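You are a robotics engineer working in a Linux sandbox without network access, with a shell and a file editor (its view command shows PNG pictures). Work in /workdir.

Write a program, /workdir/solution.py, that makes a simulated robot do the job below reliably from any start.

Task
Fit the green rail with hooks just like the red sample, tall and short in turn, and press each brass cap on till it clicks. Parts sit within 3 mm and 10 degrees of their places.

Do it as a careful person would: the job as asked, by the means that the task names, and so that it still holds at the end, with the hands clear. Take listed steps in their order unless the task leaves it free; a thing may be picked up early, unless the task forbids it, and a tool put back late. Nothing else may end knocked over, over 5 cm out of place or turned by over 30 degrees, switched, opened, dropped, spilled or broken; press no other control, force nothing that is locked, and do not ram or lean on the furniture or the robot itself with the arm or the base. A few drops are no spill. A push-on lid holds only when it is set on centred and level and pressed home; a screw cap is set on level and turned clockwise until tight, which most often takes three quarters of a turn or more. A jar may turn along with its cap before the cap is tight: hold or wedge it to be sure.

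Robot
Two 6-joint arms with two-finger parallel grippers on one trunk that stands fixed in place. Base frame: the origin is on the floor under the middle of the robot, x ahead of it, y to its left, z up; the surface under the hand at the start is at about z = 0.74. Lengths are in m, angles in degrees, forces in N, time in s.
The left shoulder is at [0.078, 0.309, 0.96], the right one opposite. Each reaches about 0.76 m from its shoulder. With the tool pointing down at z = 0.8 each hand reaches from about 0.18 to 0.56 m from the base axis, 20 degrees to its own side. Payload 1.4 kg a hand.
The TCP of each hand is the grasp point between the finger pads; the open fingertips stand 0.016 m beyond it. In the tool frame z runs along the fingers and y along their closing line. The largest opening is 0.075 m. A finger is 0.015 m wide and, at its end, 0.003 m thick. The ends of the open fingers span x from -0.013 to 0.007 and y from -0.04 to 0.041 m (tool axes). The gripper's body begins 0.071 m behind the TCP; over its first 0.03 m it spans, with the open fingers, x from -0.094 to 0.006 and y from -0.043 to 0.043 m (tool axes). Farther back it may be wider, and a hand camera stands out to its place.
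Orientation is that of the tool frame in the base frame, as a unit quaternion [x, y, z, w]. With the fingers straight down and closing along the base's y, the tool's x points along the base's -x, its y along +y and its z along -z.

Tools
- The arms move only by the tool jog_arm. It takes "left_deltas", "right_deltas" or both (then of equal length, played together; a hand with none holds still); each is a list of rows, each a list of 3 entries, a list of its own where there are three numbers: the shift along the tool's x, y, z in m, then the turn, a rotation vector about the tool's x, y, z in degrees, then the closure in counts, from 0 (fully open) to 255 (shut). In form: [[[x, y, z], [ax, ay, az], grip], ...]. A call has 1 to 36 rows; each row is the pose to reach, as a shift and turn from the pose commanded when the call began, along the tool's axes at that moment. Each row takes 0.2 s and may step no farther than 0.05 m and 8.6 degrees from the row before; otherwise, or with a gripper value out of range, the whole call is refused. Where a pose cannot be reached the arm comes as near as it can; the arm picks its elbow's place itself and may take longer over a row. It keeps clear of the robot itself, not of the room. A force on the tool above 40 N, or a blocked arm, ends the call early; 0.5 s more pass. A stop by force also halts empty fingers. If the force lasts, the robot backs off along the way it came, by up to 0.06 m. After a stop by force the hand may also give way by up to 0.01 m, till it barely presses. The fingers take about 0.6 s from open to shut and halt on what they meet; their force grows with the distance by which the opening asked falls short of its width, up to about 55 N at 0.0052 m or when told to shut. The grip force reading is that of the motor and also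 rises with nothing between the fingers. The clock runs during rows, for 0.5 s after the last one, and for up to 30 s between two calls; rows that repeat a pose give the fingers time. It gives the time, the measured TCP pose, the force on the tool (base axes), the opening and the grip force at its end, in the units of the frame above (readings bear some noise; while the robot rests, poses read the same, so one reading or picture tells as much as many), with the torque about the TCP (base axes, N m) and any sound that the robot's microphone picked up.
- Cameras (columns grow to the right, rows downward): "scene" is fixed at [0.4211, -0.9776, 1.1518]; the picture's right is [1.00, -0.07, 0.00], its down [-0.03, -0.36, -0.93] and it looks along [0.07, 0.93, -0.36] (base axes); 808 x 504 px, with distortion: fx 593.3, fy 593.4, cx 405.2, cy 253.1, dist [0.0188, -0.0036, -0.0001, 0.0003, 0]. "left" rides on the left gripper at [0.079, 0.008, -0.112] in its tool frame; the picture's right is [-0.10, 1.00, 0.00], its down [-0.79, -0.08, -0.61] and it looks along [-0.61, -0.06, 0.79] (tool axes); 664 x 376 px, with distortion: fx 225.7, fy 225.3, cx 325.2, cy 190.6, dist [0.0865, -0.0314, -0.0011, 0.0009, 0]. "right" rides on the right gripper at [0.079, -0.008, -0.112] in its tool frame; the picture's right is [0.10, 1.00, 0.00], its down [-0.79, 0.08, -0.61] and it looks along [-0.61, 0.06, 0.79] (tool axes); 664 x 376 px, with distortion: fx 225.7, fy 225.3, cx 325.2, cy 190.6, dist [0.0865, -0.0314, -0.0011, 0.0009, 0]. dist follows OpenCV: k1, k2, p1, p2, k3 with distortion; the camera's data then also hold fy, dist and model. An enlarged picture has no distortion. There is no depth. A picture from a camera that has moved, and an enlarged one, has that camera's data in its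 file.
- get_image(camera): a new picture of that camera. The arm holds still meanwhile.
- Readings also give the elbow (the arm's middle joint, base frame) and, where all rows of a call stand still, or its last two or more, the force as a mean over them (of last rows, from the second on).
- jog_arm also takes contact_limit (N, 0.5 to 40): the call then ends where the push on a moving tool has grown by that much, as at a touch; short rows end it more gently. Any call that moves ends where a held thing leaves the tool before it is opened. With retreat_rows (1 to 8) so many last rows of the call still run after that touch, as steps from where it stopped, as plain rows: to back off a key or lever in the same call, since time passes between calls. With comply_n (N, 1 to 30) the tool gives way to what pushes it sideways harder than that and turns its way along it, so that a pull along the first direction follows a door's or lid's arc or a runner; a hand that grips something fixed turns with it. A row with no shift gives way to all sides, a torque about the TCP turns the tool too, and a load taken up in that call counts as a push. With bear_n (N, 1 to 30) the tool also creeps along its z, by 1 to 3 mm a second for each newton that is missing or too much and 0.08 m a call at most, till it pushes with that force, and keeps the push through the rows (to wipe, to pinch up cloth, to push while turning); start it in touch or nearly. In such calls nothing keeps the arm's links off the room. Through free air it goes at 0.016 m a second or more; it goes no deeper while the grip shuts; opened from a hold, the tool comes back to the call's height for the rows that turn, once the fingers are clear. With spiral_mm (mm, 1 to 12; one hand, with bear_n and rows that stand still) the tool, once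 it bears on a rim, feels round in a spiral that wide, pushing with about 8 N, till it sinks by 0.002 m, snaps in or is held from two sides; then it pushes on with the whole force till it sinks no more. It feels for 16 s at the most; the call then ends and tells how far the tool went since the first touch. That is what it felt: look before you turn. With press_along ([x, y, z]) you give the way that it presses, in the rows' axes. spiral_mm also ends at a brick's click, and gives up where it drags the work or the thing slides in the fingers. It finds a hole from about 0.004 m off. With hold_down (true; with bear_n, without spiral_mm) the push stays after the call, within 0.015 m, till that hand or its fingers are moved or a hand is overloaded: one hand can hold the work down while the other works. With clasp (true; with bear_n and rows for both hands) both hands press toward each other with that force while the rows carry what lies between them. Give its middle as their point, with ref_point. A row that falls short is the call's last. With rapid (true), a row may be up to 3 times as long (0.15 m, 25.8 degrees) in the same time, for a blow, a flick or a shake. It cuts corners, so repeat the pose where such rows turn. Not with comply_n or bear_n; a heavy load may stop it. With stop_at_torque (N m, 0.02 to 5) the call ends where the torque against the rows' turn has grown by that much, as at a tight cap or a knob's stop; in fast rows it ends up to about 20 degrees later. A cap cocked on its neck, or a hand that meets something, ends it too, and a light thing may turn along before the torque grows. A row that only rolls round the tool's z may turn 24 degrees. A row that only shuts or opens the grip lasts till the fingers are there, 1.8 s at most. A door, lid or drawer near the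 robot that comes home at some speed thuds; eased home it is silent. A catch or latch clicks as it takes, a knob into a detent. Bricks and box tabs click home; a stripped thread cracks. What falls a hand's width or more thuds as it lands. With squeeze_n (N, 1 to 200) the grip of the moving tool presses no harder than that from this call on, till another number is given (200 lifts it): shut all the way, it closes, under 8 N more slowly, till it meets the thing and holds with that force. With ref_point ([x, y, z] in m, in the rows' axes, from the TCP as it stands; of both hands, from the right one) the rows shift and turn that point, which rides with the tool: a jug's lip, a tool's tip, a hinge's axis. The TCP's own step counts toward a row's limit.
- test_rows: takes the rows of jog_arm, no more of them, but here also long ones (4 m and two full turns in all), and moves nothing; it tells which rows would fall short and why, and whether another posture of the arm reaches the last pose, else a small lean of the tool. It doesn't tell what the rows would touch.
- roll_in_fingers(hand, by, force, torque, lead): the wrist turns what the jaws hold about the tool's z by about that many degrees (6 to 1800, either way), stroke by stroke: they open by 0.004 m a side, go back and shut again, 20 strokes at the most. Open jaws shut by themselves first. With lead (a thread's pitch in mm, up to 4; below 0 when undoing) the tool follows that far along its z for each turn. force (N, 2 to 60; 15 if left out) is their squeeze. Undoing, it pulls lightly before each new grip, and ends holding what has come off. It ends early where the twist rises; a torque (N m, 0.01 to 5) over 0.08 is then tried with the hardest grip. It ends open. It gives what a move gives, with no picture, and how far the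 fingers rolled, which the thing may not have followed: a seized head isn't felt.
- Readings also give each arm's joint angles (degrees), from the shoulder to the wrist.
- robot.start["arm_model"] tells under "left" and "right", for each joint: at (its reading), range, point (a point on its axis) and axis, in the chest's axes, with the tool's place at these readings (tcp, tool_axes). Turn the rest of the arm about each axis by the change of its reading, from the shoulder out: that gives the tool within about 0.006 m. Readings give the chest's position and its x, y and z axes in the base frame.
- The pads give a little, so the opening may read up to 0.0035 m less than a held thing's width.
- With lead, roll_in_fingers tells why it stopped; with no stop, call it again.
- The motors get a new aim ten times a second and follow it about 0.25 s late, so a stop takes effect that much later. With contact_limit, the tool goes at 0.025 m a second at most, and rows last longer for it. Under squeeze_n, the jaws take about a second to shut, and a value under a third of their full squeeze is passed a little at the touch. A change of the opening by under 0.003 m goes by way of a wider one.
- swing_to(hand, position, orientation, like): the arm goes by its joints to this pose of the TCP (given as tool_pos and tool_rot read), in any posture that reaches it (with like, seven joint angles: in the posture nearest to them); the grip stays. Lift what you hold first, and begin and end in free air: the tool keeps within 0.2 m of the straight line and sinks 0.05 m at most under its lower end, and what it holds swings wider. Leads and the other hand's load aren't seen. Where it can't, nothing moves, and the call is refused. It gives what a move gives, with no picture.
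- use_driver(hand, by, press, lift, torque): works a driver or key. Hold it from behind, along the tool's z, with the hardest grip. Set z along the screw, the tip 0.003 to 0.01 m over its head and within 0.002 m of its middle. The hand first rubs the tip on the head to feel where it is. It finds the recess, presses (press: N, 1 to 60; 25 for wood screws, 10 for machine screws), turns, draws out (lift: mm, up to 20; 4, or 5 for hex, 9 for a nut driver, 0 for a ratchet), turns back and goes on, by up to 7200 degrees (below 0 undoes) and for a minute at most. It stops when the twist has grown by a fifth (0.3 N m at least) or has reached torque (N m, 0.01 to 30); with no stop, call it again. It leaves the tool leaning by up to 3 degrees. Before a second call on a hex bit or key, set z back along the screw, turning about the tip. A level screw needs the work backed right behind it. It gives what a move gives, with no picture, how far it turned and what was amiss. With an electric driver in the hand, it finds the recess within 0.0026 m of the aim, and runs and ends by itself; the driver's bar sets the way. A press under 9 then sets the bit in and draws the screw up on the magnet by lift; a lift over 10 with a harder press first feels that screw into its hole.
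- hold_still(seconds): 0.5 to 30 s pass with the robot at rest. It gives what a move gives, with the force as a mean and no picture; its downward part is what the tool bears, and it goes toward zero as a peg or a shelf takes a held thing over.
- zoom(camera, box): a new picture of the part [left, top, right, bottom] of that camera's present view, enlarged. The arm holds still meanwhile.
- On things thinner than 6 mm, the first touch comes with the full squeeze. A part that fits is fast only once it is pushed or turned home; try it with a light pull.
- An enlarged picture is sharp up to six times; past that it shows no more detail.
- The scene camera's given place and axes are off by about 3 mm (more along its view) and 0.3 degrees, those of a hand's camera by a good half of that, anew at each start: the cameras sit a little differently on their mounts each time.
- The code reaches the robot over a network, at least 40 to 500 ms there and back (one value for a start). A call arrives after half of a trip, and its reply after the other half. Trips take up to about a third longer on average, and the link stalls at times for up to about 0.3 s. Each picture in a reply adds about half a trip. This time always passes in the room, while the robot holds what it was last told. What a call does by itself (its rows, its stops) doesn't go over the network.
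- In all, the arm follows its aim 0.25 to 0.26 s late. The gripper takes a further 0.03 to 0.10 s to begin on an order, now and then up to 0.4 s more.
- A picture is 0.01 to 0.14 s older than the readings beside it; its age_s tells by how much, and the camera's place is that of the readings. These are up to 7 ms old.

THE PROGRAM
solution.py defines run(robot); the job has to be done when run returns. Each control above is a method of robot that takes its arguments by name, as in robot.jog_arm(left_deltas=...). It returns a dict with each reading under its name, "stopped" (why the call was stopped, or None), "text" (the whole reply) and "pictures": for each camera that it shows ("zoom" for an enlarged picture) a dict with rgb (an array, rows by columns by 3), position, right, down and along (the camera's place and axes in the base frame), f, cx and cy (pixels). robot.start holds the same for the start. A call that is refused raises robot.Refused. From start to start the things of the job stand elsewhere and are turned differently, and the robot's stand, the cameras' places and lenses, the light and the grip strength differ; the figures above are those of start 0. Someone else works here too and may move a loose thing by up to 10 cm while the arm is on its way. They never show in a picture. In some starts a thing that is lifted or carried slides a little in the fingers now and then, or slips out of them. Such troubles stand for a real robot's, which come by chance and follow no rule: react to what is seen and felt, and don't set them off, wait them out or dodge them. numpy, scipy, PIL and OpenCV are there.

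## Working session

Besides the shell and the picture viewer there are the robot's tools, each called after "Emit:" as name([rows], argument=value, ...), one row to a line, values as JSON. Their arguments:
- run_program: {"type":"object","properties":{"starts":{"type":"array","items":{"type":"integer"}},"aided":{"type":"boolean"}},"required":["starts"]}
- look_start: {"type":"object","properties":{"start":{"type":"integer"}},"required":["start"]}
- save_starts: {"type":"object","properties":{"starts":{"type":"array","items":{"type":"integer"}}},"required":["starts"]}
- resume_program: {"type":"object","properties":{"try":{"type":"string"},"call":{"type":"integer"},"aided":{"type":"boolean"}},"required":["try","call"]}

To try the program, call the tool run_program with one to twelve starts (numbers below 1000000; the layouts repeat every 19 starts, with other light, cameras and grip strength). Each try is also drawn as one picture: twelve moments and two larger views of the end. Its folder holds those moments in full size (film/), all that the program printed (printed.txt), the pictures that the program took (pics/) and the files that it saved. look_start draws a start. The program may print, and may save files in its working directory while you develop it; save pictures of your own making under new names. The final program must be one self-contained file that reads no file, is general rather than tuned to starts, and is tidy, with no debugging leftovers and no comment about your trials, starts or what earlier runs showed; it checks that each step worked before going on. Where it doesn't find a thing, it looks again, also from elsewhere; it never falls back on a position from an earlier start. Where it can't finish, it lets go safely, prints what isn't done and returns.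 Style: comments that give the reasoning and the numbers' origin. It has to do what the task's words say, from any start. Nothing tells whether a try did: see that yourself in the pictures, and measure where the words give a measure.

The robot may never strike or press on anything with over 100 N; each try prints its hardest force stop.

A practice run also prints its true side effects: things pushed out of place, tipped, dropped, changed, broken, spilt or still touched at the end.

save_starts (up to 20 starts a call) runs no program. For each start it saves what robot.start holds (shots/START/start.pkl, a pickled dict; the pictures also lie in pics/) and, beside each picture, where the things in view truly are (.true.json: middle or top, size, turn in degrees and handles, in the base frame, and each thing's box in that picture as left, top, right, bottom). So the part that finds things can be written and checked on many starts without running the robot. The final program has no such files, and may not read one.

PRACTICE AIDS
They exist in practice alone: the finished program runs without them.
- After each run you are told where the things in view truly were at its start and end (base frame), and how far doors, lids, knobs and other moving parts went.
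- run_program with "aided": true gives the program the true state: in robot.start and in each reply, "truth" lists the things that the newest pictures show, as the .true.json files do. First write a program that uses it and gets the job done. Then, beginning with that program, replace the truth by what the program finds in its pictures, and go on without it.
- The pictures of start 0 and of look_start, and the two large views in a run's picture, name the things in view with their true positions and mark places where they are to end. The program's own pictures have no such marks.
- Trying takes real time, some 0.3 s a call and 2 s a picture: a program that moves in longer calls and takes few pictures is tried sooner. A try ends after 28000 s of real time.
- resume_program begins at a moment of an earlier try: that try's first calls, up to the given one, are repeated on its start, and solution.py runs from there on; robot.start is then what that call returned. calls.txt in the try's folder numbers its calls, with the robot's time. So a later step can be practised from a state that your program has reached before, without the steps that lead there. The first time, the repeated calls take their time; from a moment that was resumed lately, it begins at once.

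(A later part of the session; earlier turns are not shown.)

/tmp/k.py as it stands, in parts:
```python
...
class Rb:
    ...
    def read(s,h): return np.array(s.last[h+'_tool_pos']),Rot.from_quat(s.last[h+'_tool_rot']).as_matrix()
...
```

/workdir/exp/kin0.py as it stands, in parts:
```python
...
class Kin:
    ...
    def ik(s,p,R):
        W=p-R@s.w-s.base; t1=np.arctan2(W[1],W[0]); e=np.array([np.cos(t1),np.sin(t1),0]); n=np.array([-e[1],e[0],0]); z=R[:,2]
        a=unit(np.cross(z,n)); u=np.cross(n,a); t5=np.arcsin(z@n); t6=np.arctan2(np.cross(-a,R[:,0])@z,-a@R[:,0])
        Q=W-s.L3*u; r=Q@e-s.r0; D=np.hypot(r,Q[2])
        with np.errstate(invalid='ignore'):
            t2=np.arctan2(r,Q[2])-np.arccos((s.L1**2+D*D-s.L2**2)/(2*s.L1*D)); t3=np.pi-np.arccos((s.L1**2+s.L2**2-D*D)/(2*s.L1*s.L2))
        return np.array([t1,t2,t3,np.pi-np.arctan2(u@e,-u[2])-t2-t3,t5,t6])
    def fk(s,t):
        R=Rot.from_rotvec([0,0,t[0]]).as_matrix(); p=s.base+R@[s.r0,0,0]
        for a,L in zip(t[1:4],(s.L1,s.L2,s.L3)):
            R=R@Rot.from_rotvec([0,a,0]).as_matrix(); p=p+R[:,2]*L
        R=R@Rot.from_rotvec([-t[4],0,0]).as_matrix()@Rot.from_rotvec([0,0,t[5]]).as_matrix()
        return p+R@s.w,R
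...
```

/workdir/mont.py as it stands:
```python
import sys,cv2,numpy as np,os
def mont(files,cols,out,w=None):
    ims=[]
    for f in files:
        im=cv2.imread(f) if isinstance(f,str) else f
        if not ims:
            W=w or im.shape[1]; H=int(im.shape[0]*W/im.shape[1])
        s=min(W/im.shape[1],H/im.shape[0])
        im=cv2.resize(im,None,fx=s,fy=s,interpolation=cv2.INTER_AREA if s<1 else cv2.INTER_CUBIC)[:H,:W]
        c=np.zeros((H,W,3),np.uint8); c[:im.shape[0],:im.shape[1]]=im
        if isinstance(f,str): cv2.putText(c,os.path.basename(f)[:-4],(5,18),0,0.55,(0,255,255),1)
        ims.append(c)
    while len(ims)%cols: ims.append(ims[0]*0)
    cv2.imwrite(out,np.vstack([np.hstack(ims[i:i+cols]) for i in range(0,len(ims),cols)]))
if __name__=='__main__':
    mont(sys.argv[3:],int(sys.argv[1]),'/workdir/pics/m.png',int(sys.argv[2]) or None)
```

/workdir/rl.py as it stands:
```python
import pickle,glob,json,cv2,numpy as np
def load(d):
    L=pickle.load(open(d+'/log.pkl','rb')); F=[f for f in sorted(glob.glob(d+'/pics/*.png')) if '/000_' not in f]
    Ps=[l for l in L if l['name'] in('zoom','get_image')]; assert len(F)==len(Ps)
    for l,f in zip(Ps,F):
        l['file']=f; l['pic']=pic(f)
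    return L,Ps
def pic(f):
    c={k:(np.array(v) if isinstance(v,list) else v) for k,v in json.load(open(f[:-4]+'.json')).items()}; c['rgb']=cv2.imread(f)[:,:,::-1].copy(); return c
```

View /workdir/pics/m.png

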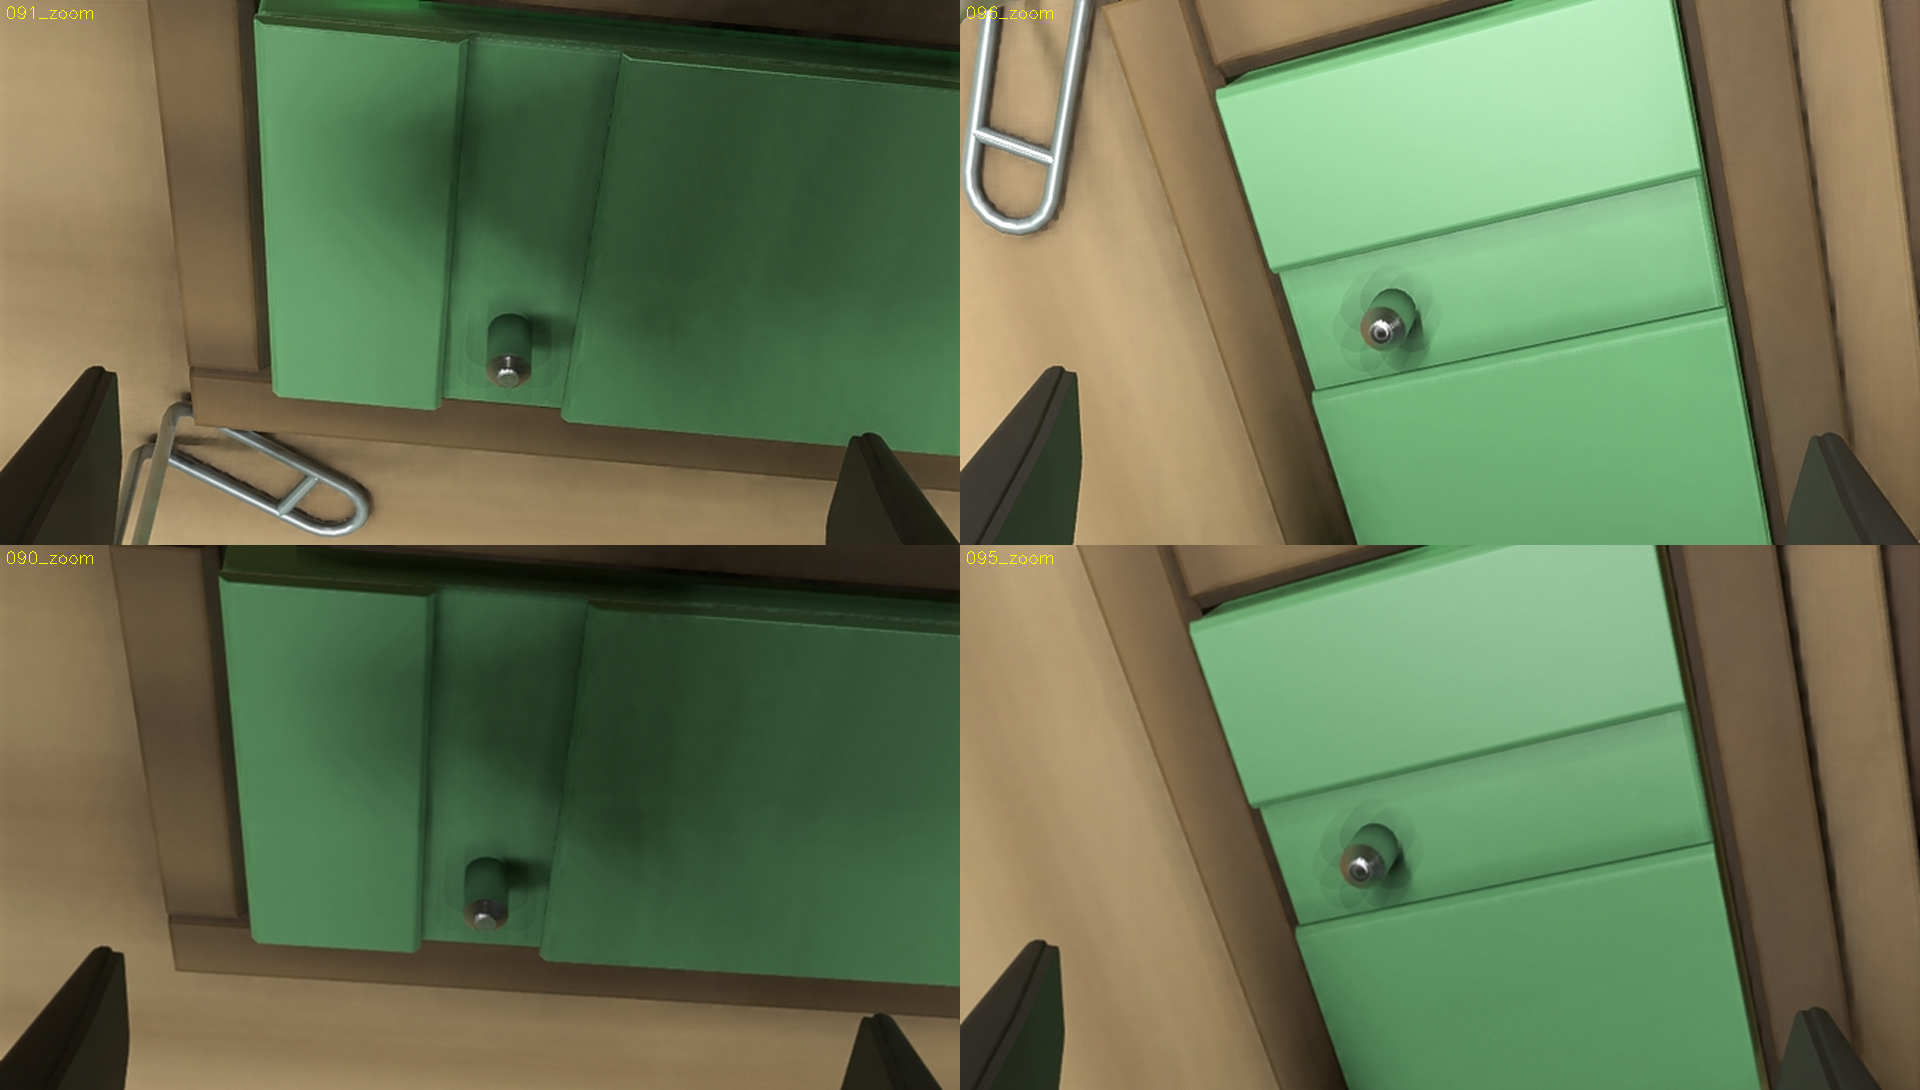

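```bash
cd /workdir; cat > exp/railfit.py <<'E'
import sys; sys.path.insert(0,'/workdir')
import rl,cv2,numpy as np,pickle,mont
from scipy.optimize import least_squares
from scipy.spatial.transform import Rotation as Rot
def cam(c):
    R=np.array([c['right'],c['down'],c['along']]).T; return np.array(c['position']),Rot.from_matrix(R).as_matrix()
def rays(c,uv): return np.c_[(uv[:,0]-c['cx'])/c['f'],(uv[:,1]-c['cy'])/c['f'],np.ones(len(uv))]
def hit(p,d,z): return p+d*((z-p[2])/d[:,2])[:,None]
def feats(c,rail):
    im=cv2.GaussianBlur(c['rgb'].astype(np.float32),(0,0),0.7)+3; g=np.log(im[...,1]/im[...,0])
    m=(g>0.12).astype(np.uint8); m=cv2.morphologyEx(m,cv2.MORPH_OPEN,np.ones((2,2)),anchor=(0,0)) if 0 else m
    cs,hi=cv2.findContours(m,cv2.RETR_CCOMP,cv2.CHAIN_APPROX_NONE)
    wood=cv2.dilate(((g<-0.12)&(im[...,0]>35)).astype(np.uint8),np.ones((7,7)))
    E=np.vstack([k[:,0] for k,h in zip(cs,hi[0]) if h[3]<0 and cv2.contourArea(k)>800])
    E=E[(wood[E[:,1],E[:,0]]>0)&(E.min(1)>2)&(E[:,0]<m.shape[1]-3)&(E[:,1]<m.shape[0]-3)]
    gx=cv2.Sobel(g,-1,1,0)[E[:,1],E[:,0]]/8; gy=cv2.Sobel(g,-1,0,1)[E[:,1],E[:,0]]/8; n2=gx*gx+gy*gy+1e-4
    E=E-np.clip(np.c_[gx,gy]*((g[E[:,1],E[:,0]]-0.12)/n2)[:,None],-1,1)
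    p,R=cam(c); X=hit(p,rays(c,E)@R.T,0.765)-rail; E=E[(abs(X[:,0])<0.08)&(abs(X[:,1])<0.26)][::4]
    n,lab,st,ce=cv2.connectedComponentsWithStats((g<0.2).astype(np.uint8)); S=ce[(st[:,4]>6)&(st[:,4]<(c['f']*0.008/0.15)**2)]
    if len(S):
        ring=np.array([[np.cos(a),np.sin(a)] for a in np.arange(0,6.28,0.4)])*c['f']*0.022
        ok=[(cv2.remap(g,(s+ring)[None].astype(np.float32),None,1)>0.2).all() and cv2.remap(im[...,1],(s+ring)[None].astype(np.float32),None,1).min()>45 for s in S]; S=S[ok]
    return E,S
G0=dict(zt=0.766,zf=0.760,gap=0.0005,sx=0.014,pitch=0.085,zc=0.772,hw=0.028)
def res(x,c,E,S,rail,G):
    p,R=cam(c); R=Rot.from_rotvec(x[3:]).as_matrix()@R; p=p+x[:3]-[rail[0],rail[1],0]
    d=rays(c,E)@R.T; A=hit(p,d,G['zt']); B=hit(p,d,G['zf']); hw=np.array([G['hw'],0.2])
    D=np.c_[np.minimum(A[:,:2]-hw,B[:,:2]-hw-G['gap']),np.minimum(-A[:,:2]-hw,-B[:,:2]-hw-G['gap'])]
    k=D.argmax(1); dd=d[np.arange(len(d)),k%2]; r=D.max(1)*c['f']/((A-p)@R[:,2])*abs(d[:,2])/np.hypot(dd,d[:,2])
    X=(np.array([[G['sx'],i*G['pitch'],G['zc']] for i in range(-2,3)])-p)@R; uv=X[:,:2]/X[:,2:]*c['f']+[c['cx'],c['cy']]
    rs=np.array([s-uv[np.linalg.norm(uv-s,axis=1).argmin()] for s in S]).ravel()
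    return np.r_[r,rs*3,x[:3]/0.03,x[3:]/0.2]
if __name__=='__main__':
    D=[]
    for d,rail in (('006_start0',[0.453,-0.15,0]),('006_start1',[0.453,-0.05,0]),('006_start11',[0.503,0,0]),('006_start6',[0.453,0,0])):
        L,Ps=rl.load('runs/'+d)
        for l in Ps:
            c=l['pic']; E,S=feats(c,np.array(rail)); x=np.zeros(6)
            for fs in (20,5,1): o=least_squares(res,x,args=(c,E,S,rail,G0),loss='soft_l1',f_scale=fs,x_scale=[.01]*3+[.03]*3); x=o.x
            D.append(dict(run=d,l=l,E=E,S=S,rail=rail,x=x,med=np.median(abs(o.fun))))
    print(np.round([d['med'] for d in D],2),[len(d['S']) for d in D])
    U=[d for d in D if d['med']<1.0 and len(d['S'])>=1]; keys=['zf','gap','sx','pitch','zc','hw']
    from scipy.sparse import lil_matrix
    def allres(v):
        G=dict(G0,**dict(zip(keys,v))); return np.concatenate([res(v[6+6*i:12+6*i],d['l']['pic'],d['E'],d['S'],d['rail'],G) for i,d in enumerate(U)])
    v=np.r_[[G0[k] for k in keys],np.concatenate([d['x'] for d in U])]; ns=[len(d['E'])+2*len(d['S'])+6 for d in U]; J=lil_matrix((sum(ns),len(v))); J[:,:6]=1; a=0
    for i,n in enumerate(ns): J[a:a+n,6+6*i:12+6*i]=1; a+=n
    o=least_squares(allres,v,jac_sparsity=J,loss='cauchy',f_scale=1,x_scale='jac',max_nfev=60); print(dict(zip(keys,o.x[:6].round(5))),np.median(abs(o.fun)))
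    for i,d in enumerate(U): d['x']=o.x[6+6*i:12+6*i]
    ims=[]
    for d in U[1::11]:
        im=d['l']['pic']['rgb'][:,:,::-1].copy()
        for e in d['E']: cv2.circle(im,tuple(np.round(e).astype(int).tolist()),1,(255,0,255),-1)
        for e in d['S']: cv2.circle(im,tuple(np.round(e).astype(int).tolist()),9,(0,0,255),1)
        ims.append(im)
    mont.mont(ims[:9],3,'pics/m.png',560)
    for d in U: d['l']['pic'].pop('rgb')
    pickle.dump(U,open('/tmp/U.pkl','wb'))
E
time python3 exp/railfit.py
```

```text
[0.18 0.17 0.28 0.17 0.17 0.18 0.2  0.19 0.23 0.14 0.23 0.22 0.21 0.19
 0.18 0.21 0.3  0.26 0.24 0.26 0.3  0.19 0.23 0.23 0.2  0.19 0.23 0.14
 0.16 0.25 0.18 0.13 0.17 0.46 0.58 0.18 0.25 0.21 0.24 0.23 0.2  0.22
 0.26 0.22 0.17 0.22 0.21 0.26 0.2  0.26 0.19 0.2  0.22 0.21 0.26 0.3
 0.24 0.2  0.27 0.21 0.26 0.27 0.3  0.25 0.28 0.22 0.21 0.25 0.27 0.78
 0.23 0.19 0.2  0.21 0.19 0.19 0.22 0.2  0.21 0.19 0.24 0.21 0.18 0.2
 0.21 0.21 0.19 0.22 0.29 0.22 0.25 0.2  0.25 0.25 0.23 0.21 0.2  0.23
 0.31 0.21 0.22 0.16 0.33 0.46 0.67 0.23 3.49 0.05 0.15 0.04 0.04 0.09
 0.19 0.05 0.05 0.04 0.23 0.04 1.34 0.07 0.03 5.56 0.23 0.21 0.23 0.3
 0.2  0.29 0.21 0.24 0.14 0.18 0.22 0.3  0.14 0.22 0.21 0.36 0.28 0.52] [0, 0, 3, 0, 2, 0, 0, 0, 0, 0, 0, 4, 2, 0, 2, 4, 3, 0, 3, 4, 3, 5, 3, 0, 2, 2, 2, 0, 0, 5, 0, 0, 0, 1, 1, 0, 0, 0, 0, 1, 0, 2, 0, 4, 5, 0, 0, 0, 0, 0, 0, 0, 0, 0, 0, 4, 0, 0, 3, 3, 4, 0, 1, 0, 1, 4, 0, 4, 0, 1, 0, 0, 0, 0, 1, 0, 0, 0, 0, 0, 3, 0, 0, 0, 0, 0, 0, 2, 0, 0, 3, 0, 4, 0, 0, 3, 0, 3, 3, 0, 1, 0, 4, 1, 0, 0, 2, 0, 0, 1, 0, 1, 0, 1, 0, 1, 5, 0, 2, 0, 0, 2, 1, 5, 0, 4, 1, 0, 0, 3, 0, 1, 3, 1, 0, 3, 4, 3, 1, 0]
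{'zf': np.float64(0.76002), 'gap': np.float64(0.00052), 'sx': np.float64(0.01395), 'pitch': np.float64(0.08411), 'zc': np.float64(0.77175), 'hw': np.float64(0.02804)} 0.16633571576475722
real	0m13.139s
user	0m19.180s
sys	0m0.232s
```

View /workdir/pics/m.png

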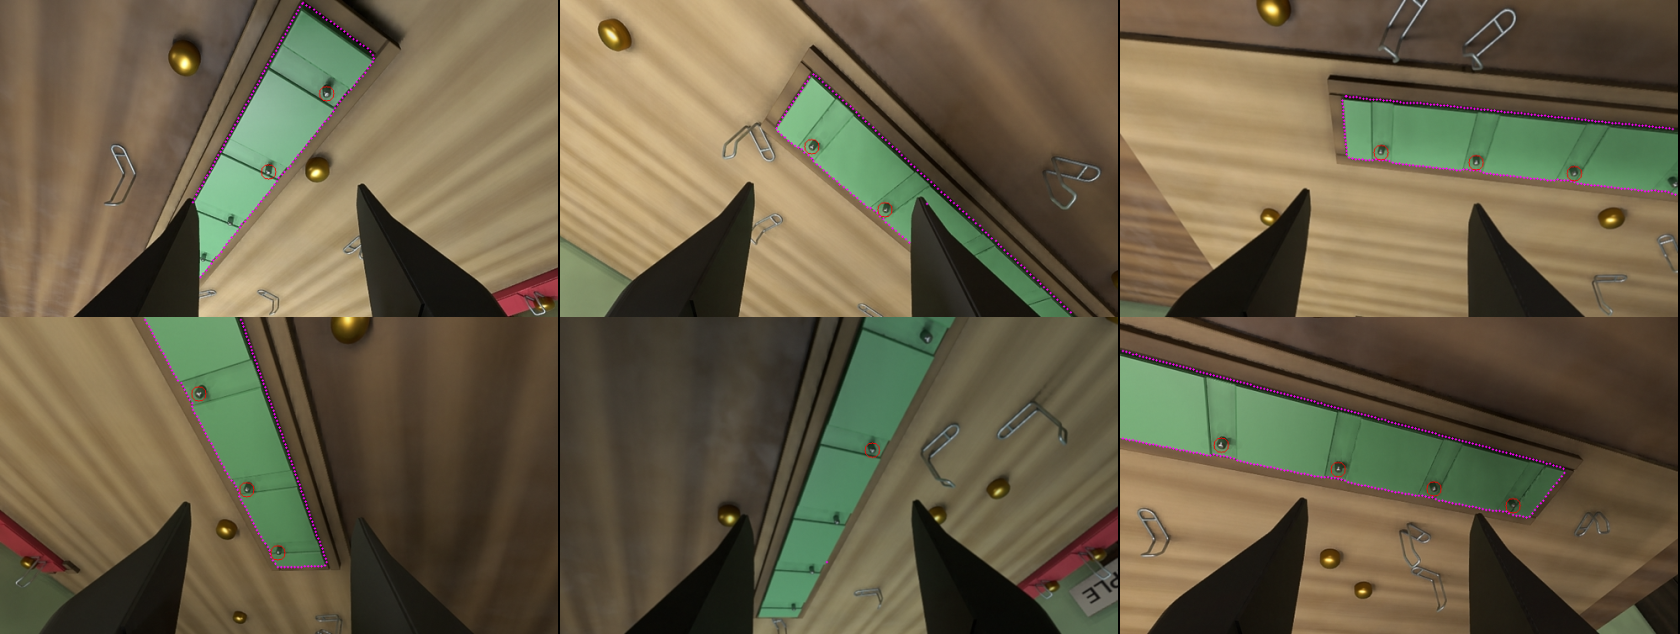

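```bash
cd /workdir; python3 -c "
import pickle,numpy as np,cv2,json
for s in range(0,38,2):
    d=pickle.load(open(f'shots/{s}/start.pkl','rb')); o=[]
    for c in ('scene','left','right'):
        im=cv2.GaussianBlur(d['pictures'][c]['rgb'].astype('f4'),(0,0),1.5)+3; a=np.log(im[...,1]/im[...,0]); b=np.log(im[...,2]/im[...,1])
        w=(a<-0.03)&(b<-0.25)&(im[...,0]>90); g=(a>0.3)&(im[...,1]>100); k=(a<-0.1)&(b>-0.25)&(im[...,0]>50); f=(im.max(2)<60)&(im.max(2)>15)
        raw=d['pictures'][c]['rgb'].astype('f4'); n=np.median(abs(raw-cv2.blur(raw,(3,3)))[w])
        o.append(' '.join('%5.2f,%5.2f'%(np.median(a[m]),np.median(b[m])) if m.sum()>50 else '     -     ' for m in(w,g,f))+' L%3d n%.1f'%(np.median(im[w][:,0]),n))
    print('%2d'%s,' | '.join(o))
"
python3 mont.py 4 480 $(ls runs/006_start11/pics/*zoom.png | sed -n '3p;6p;9p;18p;22p;25p;28p;31p') $(ls runs/006_start6/pics/*zoom.png | sed -n '3p;6p;9p;13p;22p;25p;28p;34p')
```

```text
 0 -0.17,-0.30  0.38,-0.34 -0.10,-0.17 L197 n0.7 | -0.15,-0.27  0.34,-0.24 -0.04,-0.14 L158 n1.0 | -0.20,-0.29  0.36,-0.32 -0.04,-0.20 L169 n0.7
 2 -0.17,-0.36  0.41,-0.40  0.00,-0.26 L117 n0.7 | -0.22,-0.33  0.37,-0.39 -0.05,-0.22 L158 n0.7 | -0.23,-0.33  0.40,-0.41 -0.03,-0.11 L145 n0.7
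 4 -0.16,-0.28  0.43,-0.32 -0.02,-0.08 L157 n0.8 | -0.12,-0.26  0.40,-0.25  0.00,-0.15 L148 n0.8 | -0.16,-0.27  0.40,-0.29 -0.03,-0.21 L134 n0.8
 6 -0.19,-0.33  0.36,-0.34 -0.09,-0.35 L127 n0.7 | -0.08,-0.28  0.46,-0.29  0.00,-0.23 L123 n0.7 | -0.25,-0.30  0.35,-0.35 -0.06,-0.15 L155 n0.7
 8 -0.18,-0.39  0.38,-0.43 -0.04,-0.20 L164 n0.7 | -0.26,-0.39  0.30,-0.42 -0.11,-0.26 L129 n0.7 | -0.24,-0.36  0.34,-0.40 -0.05,-0.18 L140 n0.7
10 -0.15,-0.31  0.42,-0.35 -0.07,-0.14 L177 n0.7 | -0.19,-0.30  0.37,-0.35 -0.10,-0.19 L130 n0.7 | -0.21,-0.32  0.37,-0.37 -0.03,-0.14 L145 n0.7
12 -0.21,-0.36  0.37,-0.40 -0.11,-0.22 L154 n0.6 | -0.11,-0.28  0.42,-0.30  0.01,-0.20 L166 n0.8 | -0.21,-0.31  0.38,-0.35 -0.05,-0.18 L147 n0.7
14 -0.17,-0.35  0.35,-0.35  0.00,-0.17 L139 n0.7 | -0.20,-0.31  0.36,-0.36 -0.08,-0.15 L141 n0.7 | -0.19,-0.32  0.40,-0.38 -0.01,-0.13 L146 n0.6
16 -0.12,-0.27  0.46,-0.29 -0.05,-0.12 L145 n0.6 | -0.13,-0.26  0.41,-0.27 -0.04,-0.10 L147 n2.0 | -0.20,-0.27  0.38,-0.30 -0.06,-0.11 L161 n0.8
18 -0.18,-0.35  0.38,-0.38 -0.01,-0.24 L132 n0.7 | -0.19,-0.30  0.36,-0.33 -0.04,-0.23 L142 n0.7 | -0.18,-0.31  0.41,-0.35 -0.07,-0.27 L134 n0.7
20 -0.15,-0.35  0.41,-0.39 -0.01,-0.15 L172 n0.7 | -0.18,-0.33  0.33,-0.35 -0.02,-0.26 L151 n0.7 | -0.15,-0.33  0.41,-0.36  0.03,-0.18 L160 n0.7
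22 -0.19,-0.32  0.34,-0.35 -0.01,-0.13 L152 n0.9 | -0.22,-0.31  0.33,-0.35 -0.07,-0.10 L136 n0.7 | -0.23,-0.31  0.35,-0.36 -0.04,-0.19 L170 n0.6
24 -0.14,-0.31  0.43,-0.34  0.06,-0.15 L123 n0.7 | -0.19,-0.31  0.36,-0.34 -0.05,-0.20 L149 n0.8 | -0.19,-0.27  0.44,-0.33  0.01,-0.03 L126 n0.7
26 -0.16,-0.31  0.42,-0.35 -0.03,-0.22 L164 n0.7 | -0.12,-0.27  0.41,-0.31  0.03,-0.09 L153 n0.8 | -0.15,-0.26  0.48,-0.31  0.06,-0.06 L119 n0.8
28 -0.16,-0.37  0.42,-0.41 -0.02,-0.17 L157 n0.7 | -0.20,-0.33  0.37,-0.36 -0.04,-0.26 L142 n0.7 | -0.20,-0.34  0.40,-0.39 -0.02,-0.25 L127 n0.6
30 -0.26,-0.38  0.30,-0.42 -0.10,-0.30 L137 n0.7 | -0.25,-0.37  0.32,-0.42 -0.11,-0.28 L146 n0.6 | -0.26,-0.34  0.37,-0.42 -0.09,-0.17 L129 n0.7
32 -0.18,-0.33  0.38,-0.38 -0.02,-0.11 L176 n0.7 | -0.20,-0.32  0.32,-0.35 -0.06,-0.22 L179 n0.7 | -0.22,-0.32  0.34,-0.36 -0.04,-0.15 L184 n0.8
34 -0.15,-0.34  0.43,-0.40  0.01,-0.16 L168 n0.7 | -0.17,-0.31  0.37,-0.34  0.01,-0.19 L165 n0.8 | -0.19,-0.33  0.39,-0.39 -0.01,-0.22 L154 n0.6
36 -0.14,-0.28  0.40,-0.32 -0.01,-0.16 L191 n1.0 | -0.18,-0.27      -      -0.03,-0.14 L226 n0.9 | -0.18,-0.28  0.41,-0.33 -0.02,-0.08 L154 n0.7
```

View /workdir/pics/m.png

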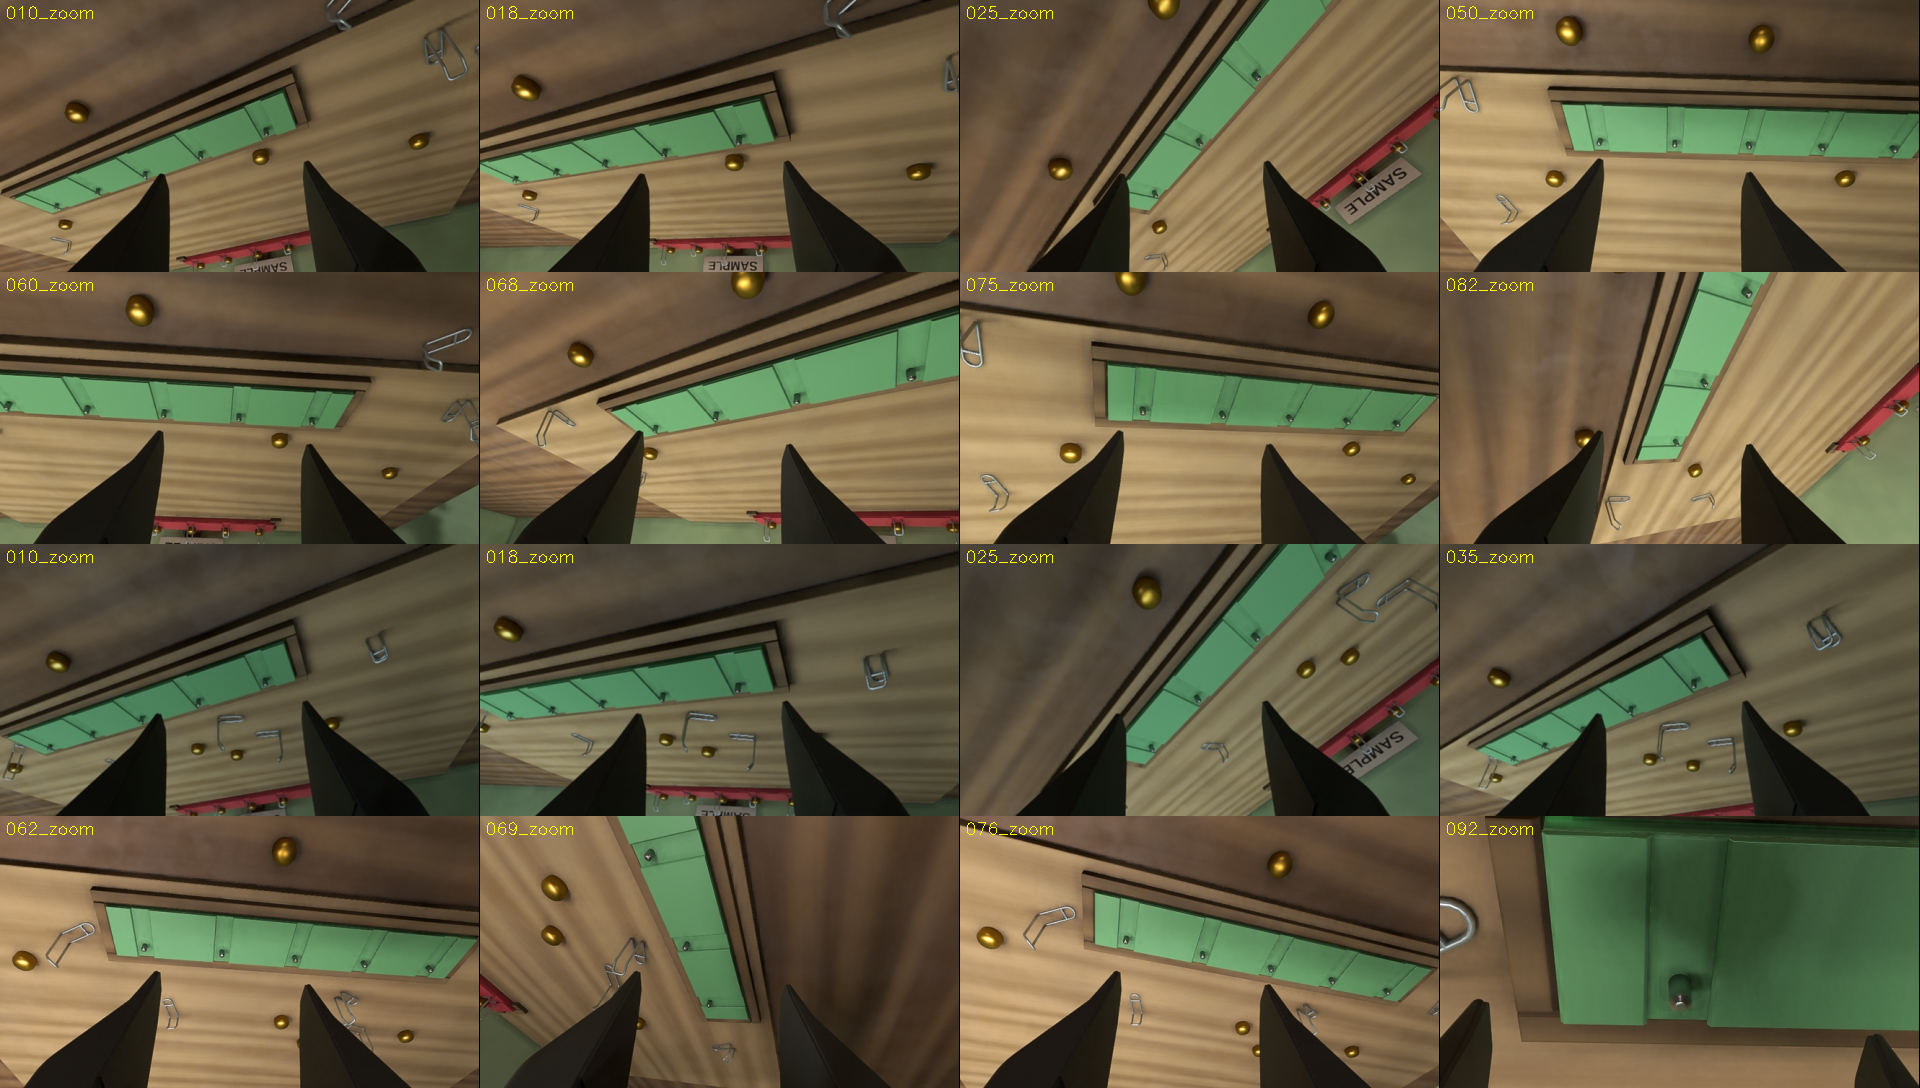

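```bash
cd /workdir; cat > exp/kinfit.py <<'E'
import sys; sys.path.insert(0,'/workdir/exp')
from railfit import *
exec(open('/workdir/exp/kin0.py').read())
def wb(rgbs):
    v=np.vstack([r.reshape(-1,3)[::7] for r in rgbs]).astype('f4'); v=v[(v[:,1]>1.3*v[:,0])&(v[:,1]>70)]
    a=np.median(np.log(v[:,1]/v[:,0])); b=np.median(np.log(v[:,2]/v[:,1])); return np.exp([a-0.38,0,-0.35-b]).astype('f4')
def studs(c,x,rail):
    p,R=cam(c); R=Rot.from_rotvec(x[3:]).as_matrix()@R; p=p+x[:3]-[rail[0],rail[1],0]
    im=cv2.GaussianBlur(c['rgb'],(0,0),0.7)+3; b=np.log(im[...,2]/im[...,1]); S=[]
    for i in range(-2,3):
        X=(np.array([0.014,i*0.084,0.772])-p)@R; uv=X[:2]/X[2]*c['f']+[c['cx'],c['cy']]; r=int(c['f']*0.008/X[2])+1; u,v=np.round(uv).astype(int)
        if u<r or v<r or u>=b.shape[1]-r or v>=b.shape[0]-r: continue
        w=b[v-r:v+r+1,u-r:u+r+1]; L=im[v-r:v+r+1,u-r:u+r+1,1]
        if (L<45).mean()>0.12: continue
        m=np.clip((w-np.median(w)-0.08)/0.08,0,1); A=m.sum()/(c['f']*0.001/X[2])**2
        if 8<A<45 and m[[0,-1]].sum()+m[:,[0,-1]].sum()<1:
            M=cv2.moments(m); S.append([u-r+M['m10']/M['m00'],v-r+M['m01']/M['m00']])
    return np.array(S)
if __name__=='__main__':
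    D=[]; G0['pitch']=0.084
    for d,rail,s in (('006_start0',[0.453,-0.15,0],0),('006_start1',[0.453,-0.05,0],1),('006_start11',[0.503,0,0],11),('006_start6',[0.453,0,0],6)):
        L,Ps=rl.load('runs/'+d); st=pickle.load(open(f'shots/{s}/start.pkl','rb'))
        for h in('left','right'):
          Q=[l for l in Ps if l['args']['camera']==h]; gain=wb([l['pic']['rgb'] for l in Q]); K=Kin(st,h)
          for l in Q:
            c=l['pic']; c['rgb']=c['rgb']*gain; E,S=feats(c,np.array(rail)); x=np.zeros(6)
            for fs in (20,5,1,1):
                o=least_squares(res,x,args=(c,E,S,rail,G0),loss='soft_l1',f_scale=fs,x_scale=[.01]*3+[.03]*3); x=o.x
                if fs<6: S=studs(c,x,rail)
            c.pop('rgb'); prev=[m for m in L[:l['n']-2] if m['name']=='jog_arm'][-1]
            f=lambda q:K.ik(np.array(q[h+'_tool_pos']),Rot.from_quat(q[h+'_tool_rot']).as_matrix())
            D.append(dict(run=d,h=h,K=K,l=l,E=E,S=S,rail=rail,x=x,med=np.median(abs(o.fun)),t=f(l['state']),tprev=f(prev['state'])))
    print(np.sort([round(d['med'],2) for d in D])[-8:],np.bincount([len(d['S']) for d in D]))
    U=[d for d in D if d['med']<1.0 and len(d['S'])>=1]; keys=['zf','gap','sx','pitch','zc','hw']; G=dict(G0)
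    for it in range(12):
        H=np.zeros((6,6)); g=np.zeros(6); keep=[]
        for d in U:
            a=(d['l']['pic'],d['E'],d['S'],d['rail']); r=res(d['x'],*a,G); w=1/(1+(r/0.7)**2)
            A=np.array([(res(d['x']+e*1e-6,*a,G)-r)/1e-6 for e in np.eye(6)]).T; B=np.array([(res(d['x'],*a,dict(G,**{k:G[k]+1e-6}))-r)/1e-6 for k in keys]).T
            Ai=np.linalg.inv(A.T*w@A); C=A.T*w@B; H+=B.T*w@B-C.T@Ai@C; g+=B.T*w@r-C.T@Ai@(A.T*w@r); keep.append((Ai,C,A.T*w@r))
        dg=-np.linalg.solve(H,g)
        for k,v in zip(keys,dg): G[k]+=v
        for d,(Ai,C,b) in zip(U,keep): d['x']=d['x']-Ai@(b+C@dg); d['cov']=Ai
    print({k:round(float(v),5) for k,v in G.items()})
    pickle.dump((U,G),open('/tmp/U.pkl','wb'))
    for d in U:
        if d['run']!='006_start0': continue
        p,R=cam(d['l']['pic']); tp,tR=d['K'].fk(d['t']); dR=Rot.from_rotvec(d['x'][3:]).as_matrix(); e=p+d['x'][:3]+dR@(tp-p)-tp
        print(d['h'],len(d['S']),np.degrees(d['t']).round(),'tcp',(e*1000).round(1),'rot',np.degrees(d['x'][3:]).round(1),'tool',np.degrees(tR.T@d['x'][3:]).round(1))
E
time python3 exp/kinfit.py
```

```text
[0.33 0.34 0.43 0.45 0.58 0.74 1.26 1.29] [ 6  5 14 33 48 30]
{'zt': 0.766, 'zf': 0.76103, 'gap': 0.00024, 'sx': 0.01353, 'pitch': 0.08378, 'zc': 0.77265, 'hw': 0.02837}
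left 3 [-51.  21.  88.  49.  21. -52.] tcp [-2.7 -8.7  6.7] rot [-0.7 -2.5  0.6] tool [ 0.5 -2.5 -0.8]
left 3 [-29.  29.  75.  60.  -8. -65.] tcp [-1.  -4.7  1.1] rot [ 0.4 -3.5  0.6] tool [ 1.7 -3.1  0.4]
left 4 [-58.  52.  37.  84.  29. -55.] tcp [ -3.7 -10.9   3.2] rot [-0.8 -2.5  0.1] tool [ 0.5 -2.4 -0.9]
left 2 [-34.  49.  39.  83. -12.  19.] tcp [-6.5 -8.  -1.5] rot [ 0.7 -5.1  0.6] tool [-4.5 -2.4  0.8]
left 3 [-49.  47.  36.  90.  15. -36.] tcp [-1.8 -9.2  1.6] rot [-0.5 -2.8  0.3] tool [-0.2 -2.8 -0.6]
left 5 [-50.  54.  32.  80.  10. -40.] tcp [-0.1 -7.4  2.9] rot [-0.4 -2.3  0.6] tool [-0.1 -2.3 -0.5]
left 3 [-50.  49.  39.  73.   5. -34.] tcp [-1.  -7.3  2.8] rot [-0.4 -2.3  0.7] tool [-0.4 -2.3 -0.4]
left 2 [-51.  43.  55.  70.  22. -77.] tcp [-0.1 -8.4  4.1] rot [-0.5 -2.3  0.6] tool [ 1.2 -1.9 -0.9]
left 3 [-55.  35.  68.  52.  15. -61.] tcp [-2.2 -7.5  5.6] rot [-0.7 -2.2  0.8] tool [ 0.8 -2.2 -0.6]
left 3 [-27.  37.  62.  68. -15. -31.] tcp [-2.2 -4.6 -2. ] rot [ 0.4 -4.1  0.5] tool [-0.2 -4.   0.9]
left 3 [-42.  45.  43.  77.  -4. -26.] tcp [-1.9 -7.6  1.4] rot [-0.1 -2.8  0.5] tool [-0.7 -2.8  0.2]
left 2 [-46.  20.  90.  47.  16. -25.] tcp [-0.6 -7.1  5.5] rot [-0.5 -2.4  0.8] tool [-0.6 -2.4 -0.8]
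left 2 [-50.  45.  47.  69.   6.  30.] tcp [-5.2 -7.1  2. ] rot [-0.4 -3.6  0.8] tool [-3.6 -0.9 -0.3]
left 4 [-30.  34.  62.  71. -13. -47.] tcp [-3.3 -5.8 -1.7] rot [ 0.3 -4.1  0.3] tool [ 0.8 -3.9  1. ]
left 1 [-37.  47.  42.  82.  -5.  39.] tcp [-5.2 -7.2  0.1] rot [ 0.6 -4.7  0.7] tool [-4.8 -0.6  0.1]
right 3 [ 38.  14.  96.  47. -10.  39.] tcp [ 0.6 -2.1  4.3] rot [-1.1  0.2 -0.6] tool [1.3 0.1 0. ]
right 4 [ 11.   9. 105.  48.   9. -82.] tcp [-3.   0.6  2.3] rot [-1.3 -0.7 -0.5] tool [ 0.6  1.5 -0. ]
right 4 [ -1.  39.  52.  93.   0. -16.] tcp [0.5 1.9 3.6] rot [-1.4 -0.4 -0. ] tool [1.4 0.  0.1]
right 2 [ 14.  38.  56.  92. -17.  66.] tcp [-0.5  0.8  3. ] rot [-1.7 -1.4 -0.3] tool [ 0.1 -2.1  0.8]
right 5 [27. 36. 60. 81. -7. 25.] tcp [ 1.  -0.6  3.6] rot [-1.6 -0.5 -0.7] tool [ 1.7 -0.4  0.5]
right 3 [ 45.  19.  91.  57. -23. -37.] tcp [-1.4 -0.9  5. ] rot [-1.3 -1.1 -0.7] tool [1.3 1.3 0.2]
right 4 [-19.   9.  97.  63.  23. -21.] tcp [-2.3  0.4  3.7] rot [-1.1  1.2 -0.5] tool [1.2 1.1 0.5]
right 2 [  9.  15.  94.  59. -11. -25.] tcp [-1.1  0.8  4.9] rot [-1.1 -0.1 -0.5] tool [1.  0.6 0.2]
right 4 [20. 17. 84. 64. 11.  2.] tcp [ 0.2 -2.5  3.2] rot [-1.6  0.2 -0.8] tool [1.6 0.6 0.5]
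right 3 [ 52.  25.  84.  62. -30. -31.] tcp [-1.1 -0.8  4.5] rot [-0.9 -1.4 -0.3] tool [1.5 0.8 0.1]
right 5 [-14.  -3. 121.  35.  20. -26.] tcp [-2.4 -0.6  4.1] rot [-0.9  1.2 -0.9] tool [1.  1.4 0.6]
right 2 [  9.  -4. 120.  36.   4.  79.] tcp [-1.9 -1.5  1.3] rot [-1.4 -0.1 -1.1] tool [ 0.4 -1.7  0.4]
right 5 [13. 24. 79. 67.  8. 10.] tcp [ 0.4 -1.8  3.8] rot [-1.7  0.4 -0.8] tool [1.7 0.4 0.6]
right 4 [ 15.  14.  96.  55. -12.   8.] tcp [0.1 0.1 5.4] rot [-1.4  0.6 -0.9] tool [1.5 0.8 0.3]
right 5 [  2. -12. 124.  38.   9.  12.] tcp [-1.8 -0.3  4.4] rot [-1.1  0.8 -0.9] tool [1.5 0.5 0.4]
right 3 [ 30.  -0. 114.  46. -28.  46.] tcp [-0.3  0.7  5.2] rot [-1.2 -0.2 -0.7] tool [ 1.3 -0.6  0.1]
real	0m10.020s
user	0m10.175s
sys	0m0.112s
```

```bash
cd /workdir; cat > exp/kinfit2.py <<'E'
import sys; sys.path.insert(0,'/workdir/exp')
from kinfit import *
np.set_printoptions(linewidth=200,suppress=True)
U,G=pickle.load(open('/tmp/U.pkl','rb'))
def axes(K,t):
    R=Rot.from_rotvec([0,0,t[0]]).as_matrix(); p=K.base+R@[K.r0,0,0]; A=[[0,0,1]]; Pn=[K.base]
    for a,L in zip(t[1:4],(K.L1,K.L2,K.L3)):
        A.append(R[:,1]); Pn.append(p); R=R@Rot.from_rotvec([0,a,0]).as_matrix(); p=p+R[:,2]*L
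    A.append(-R[:,0]); Pn.append(p); R=R@Rot.from_rotvec([-t[4],0,0]).as_matrix(); A.append(R[:,2]); Pn.append(p)
    return np.array(A,float),np.array(Pn)
def basis(d):
    p,_=cam(d['l']['pic']); K=d['K']; A,Pn=axes(K,d['t']); tp,tR=K.fk(d['t'])
    tw=lambda a,o:np.r_[np.cross(a,p-o),a]
    J=np.array([tw(a,o) for a,o in zip(A,Pn)]).T
    ms=[(1,(Pn[1]+Pn[2])/2,1.4),(2,(Pn[2]+Pn[3])/2,1.0),(3,Pn[4],0.5),(4,Pn[4]+tR[:,2]*0.01,0.4),(5,Pn[4]+tR[:,2]*0.08,0.5)]
    tau=np.array([sum(np.cross(c-Pn[j],[0,0,-9.8*m])@A[j] for k,c,m in ms if k>=j) for j in range(6)])
    return dict(q=(J,0.015),trot=(np.array([tw(a,tp) for a in tR.T]).T,0.04),tpos=(np.r_[tR,np.zeros((3,3))],0.002),
      base=(np.c_[np.r_[np.eye(3),np.zeros((3,3))]*0.3,np.array([tw(a,K.base) for a in np.eye(3)[:2]]).T],0.005),
      sag=((J*tau/[1,10,8,2,1,1])[:,1:5],0.01),back=(J*np.sign(d['t']-d['tprev']),0.003),gb=((J*np.tanh(tau/0.1))[:,3:5],0.003),
      link=(np.array([np.r_[Pn[i+1]-Pn[i],0,0,0] for i in(1,2)]).T,0.005),
      wrot=(np.array([tw(a,tp) for a in np.eye(3)]).T,0.02),jrot=(np.array([tw(a,tp) for a in A[[1,4]]]).T,0.02))
groups={}
for d in U:
    if len(d['S'])>=2: groups.setdefault((d['run'],d['h']),[]).append(d); d['B']=basis(d)
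for names in (['trot','tpos'],['q','tpos'],['q','trot','tpos'],['q','trot','tpos','sag'],['q','trot','tpos','sag','base'],['q','trot','tpos','sag','back'],['q','trot','tpos','sag','gb'],['q','trot','tpos','sag','link'],['q','trot','tpos','sag','wrot'],['q','trot','tpos','sag','jrot'],['q','trot','tpos','sag','base','back','gb','link']):
    out=[];vs=[]
    for key,Ds in groups.items():
        Bs=[np.hstack([d['B'][n][0]*d['B'][n][1] for n in names]) for d in Ds]; Ws=[np.linalg.inv(d['cov']*4+np.diag([0.0003]*3+[0.001]*3)**2) for d in Ds]
        Hs=[B.T@W@B for B,W in zip(Bs,Ws)]; gs=[B.T@W@d['x'] for B,W,d in zip(Bs,Ws,Ds)]; H=sum(Hs)+np.eye(len(gs[0])); g=sum(gs); E=[]
        for i,d in enumerate(Ds):
            e=d['x']-Bs[i]@np.linalg.solve(H-Hs[i],g-gs[i]); p,R=cam(d['l']['pic']); X=hit(p,rays(d['l']['pic'],d['S'])@R.T,0.77).mean(0)
            E.append(np.r_[(e[:3]+np.cross(e[3:],X-p))*1000,np.degrees(e[3:])])
        out+=E; v=np.linalg.solve(H,g); a=0; o={}
        for n in names: k=Ds[0]['B'][n][0].shape[1]; o[n]=(v[a:a+k]*Ds[0]['B'][n][1]*(1000 if n in('tpos','link') else 57.3)).round(1 if n in('tpos','link','trot') else 2); a+=k
        vs.append(o)
    print(names,np.sqrt(np.mean(np.square(out),0)).round(2))
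for o in vs: print(*[f'{k}{v}' for k,v in o.items()])
E
python3 exp/kinfit2.py
```

```text
['trot', 'tpos'] [4.68 5.49 3.78 0.82 2.13 0.48]
['q', 'tpos'] [1.42 1.36 1.18 0.2  0.95 0.22]
['q', 'trot', 'tpos'] [1.4  1.33 1.18 0.23 0.91 0.24]
['q', 'trot', 'tpos', 'sag'] [1.08 1.13 0.9  0.26 0.74 0.24]
['q', 'trot', 'tpos', 'sag', 'base'] [0.81 0.89 0.69 0.2  0.68 0.21]
['q', 'trot', 'tpos', 'sag', 'back'] [1.1  1.07 0.93 0.25 0.74 0.24]
['q', 'trot', 'tpos', 'sag', 'gb'] [1.05 1.13 0.9  0.26 0.75 0.24]
['q', 'trot', 'tpos', 'sag', 'link'] [0.95 1.16 0.87 0.26 0.75 0.24]
['q', 'trot', 'tpos', 'sag', 'wrot'] [1.05 1.15 0.88 0.26 0.65 0.25]
['q', 'trot', 'tpos', 'sag', 'jrot'] [1.07 1.12 0.91 0.25 0.72 0.25]
['q', 'trot', 'tpos', 'sag', 'base', 'back', 'gb', 'link'] [0.77 0.88 0.69 0.19 0.68 0.21]
q[-0.85 -0.17  0.05 -1.66  1.62 -0.25] trot[ 0.2 -0.2 -0.8] tpos[-0.1 -0.9 -3.4] sag[0.41 0.02 0.1  0.45] base[-0.6  -0.23  0.06  0.16 -0.26] back[-0.06 -0.   -0.   -0.01 -0.14  0.01] gb[-0.06 -0.09] link[ 3.1 -2. ]
q[ 0.39  0.48 -0.25  0.46 -1.37  0.1 ] trot[ 0.  -0.   0.6] tpos[-0.2  0.1 -3.2] sag[ 0.19 -0.04  0.32  0.12] base[ 0.29  0.28  0.15 -0.01 -0.41] back[-0.14 -0.01  0.01  0.   -0.06 -0.03] gb[0.18 0.16] link[ 2.1 -1.2]
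q[ 0.61  0.57 -0.52  1.91 -0.31  0.84] trot[0.2 0.3 3.1] tpos[0.3 2.8 0.2] sag[0.47 0.49 1.39 0.21] base[ 1.06 -0.55  0.15  0.09 -0.46] back[-0.05 -0.04 -0.03  0.03 -0.04 -0.09] gb[0.2  0.02] link[1.4 4.9]
q[ 0.26 -0.61  0.36 -1.86  0.17  0.31] trot[-0.  -0.1  1. ] tpos[ 1.5  1.2 -1.4] sag[0.73 0.01 0.08 0.35] base[-0.99 -0.11 -0.13 -0.37 -0.62] back[-0.01 -0.02 -0.01 -0.02 -0.05 -0.05] gb[0.04 0.08] link[ 3.7 -3.8]
q[ 0.15 -0.24  0.3   0.92 -0.16  0.54] trot[-0.1 -0.1  1.9] tpos[1.1 1.9 0.2] sag[0.5  0.23 0.92 0.07] base[ 0.62 -0.12  0.03  0.11 -0.64] back[ 0.04 -0.05 -0.03  0.   -0.01 -0.01] gb[0.04 0.09] link[-2.6  3.3]
q[-0.73 -0.04  0.05  1.28  1.49  1.4 ] trot[0.2 0.1 5.3] tpos[-2.5  4.6 -1.2] sag[ 0.61  0.52  1.17 -0.52] base[ 0.82 -0.69  0.01 -0.45 -0.67] back[-0.04 -0.03 -0.01 -0.   -0.04 -0.05] gb[0.04 0.09] link[-6.2  1.5]
q[ 0.77  0.62 -0.87  2.61 -1.7   0.2 ] trot[-0.2  0.1 -0. ] tpos[-1.5  1.5  0.4] sag[0.51 0.18 1.1  0.06] base[ 1.25  0.56  0.28 -0.11 -0.06] back[ 0.   -0.03 -0.03  0.02  0.01 -0.01] gb[0.34 0.06] link[-1.9  4.4]
q[-0.89 -0.59  0.09 -0.04  3.64  0.58] trot[0.1 0.2 1.6] tpos[-3.1  2.5  0.3] sag[0.72 0.03 0.66 0.08] base[ 0.14 -0.87  0.12 -0.5  -0.36] back[-0.06 -0.   -0.01 -0.02 -0.03 -0.04] gb[0.07 0.  ] link[-2.5  1.2]
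```

```bash
cd /workdir; cat > /tmp/f.py <<'E'
import sys; sys.path.insert(0,'/workdir/exp')
from kinfit import *
ims=[]
for d,h,ns in (('005_start16','right',[4,11,21,31]),('006_start6','left',[25]),('006_start11','right',[60]),('006_start0','right',[91])):
    L,Ps=rl.load('runs/'+d); gain=wb([l['pic']['rgb'] for l in Ps if l['args']['camera']==h])
    for n in ns:
        raw=rl.pic(f'runs/{d}/pics/{n:03d}_zoom.png')['rgb']*gain
        im=cv2.GaussianBlur(raw,(0,0),0.8)+4; a=np.log(im[...,1]/im[...,0]); b=np.log(im[...,2]/im[...,1])
        s=np.hypot(a-0.05,b-0.05); k=cv2.getStructuringElement(cv2.MORPH_ELLIPSE,(21,21))
        w=cv2.medianBlur(np.clip(s*255,0,255).astype('u1'),41)/255-s
        br=-b
        f=lambda x:cv2.cvtColor(np.clip(x*255,0,255).astype('u1'),cv2.COLOR_GRAY2BGR)
        ims+=[np.clip(raw[:,:,::-1],0,255).astype('u1'),f(s*2),f(w*4),f(br/1.2)]
mont.mont(ims,4,'pics/m.png',440)
E
python3 /tmp/f.py
```

```text
(no output)
```

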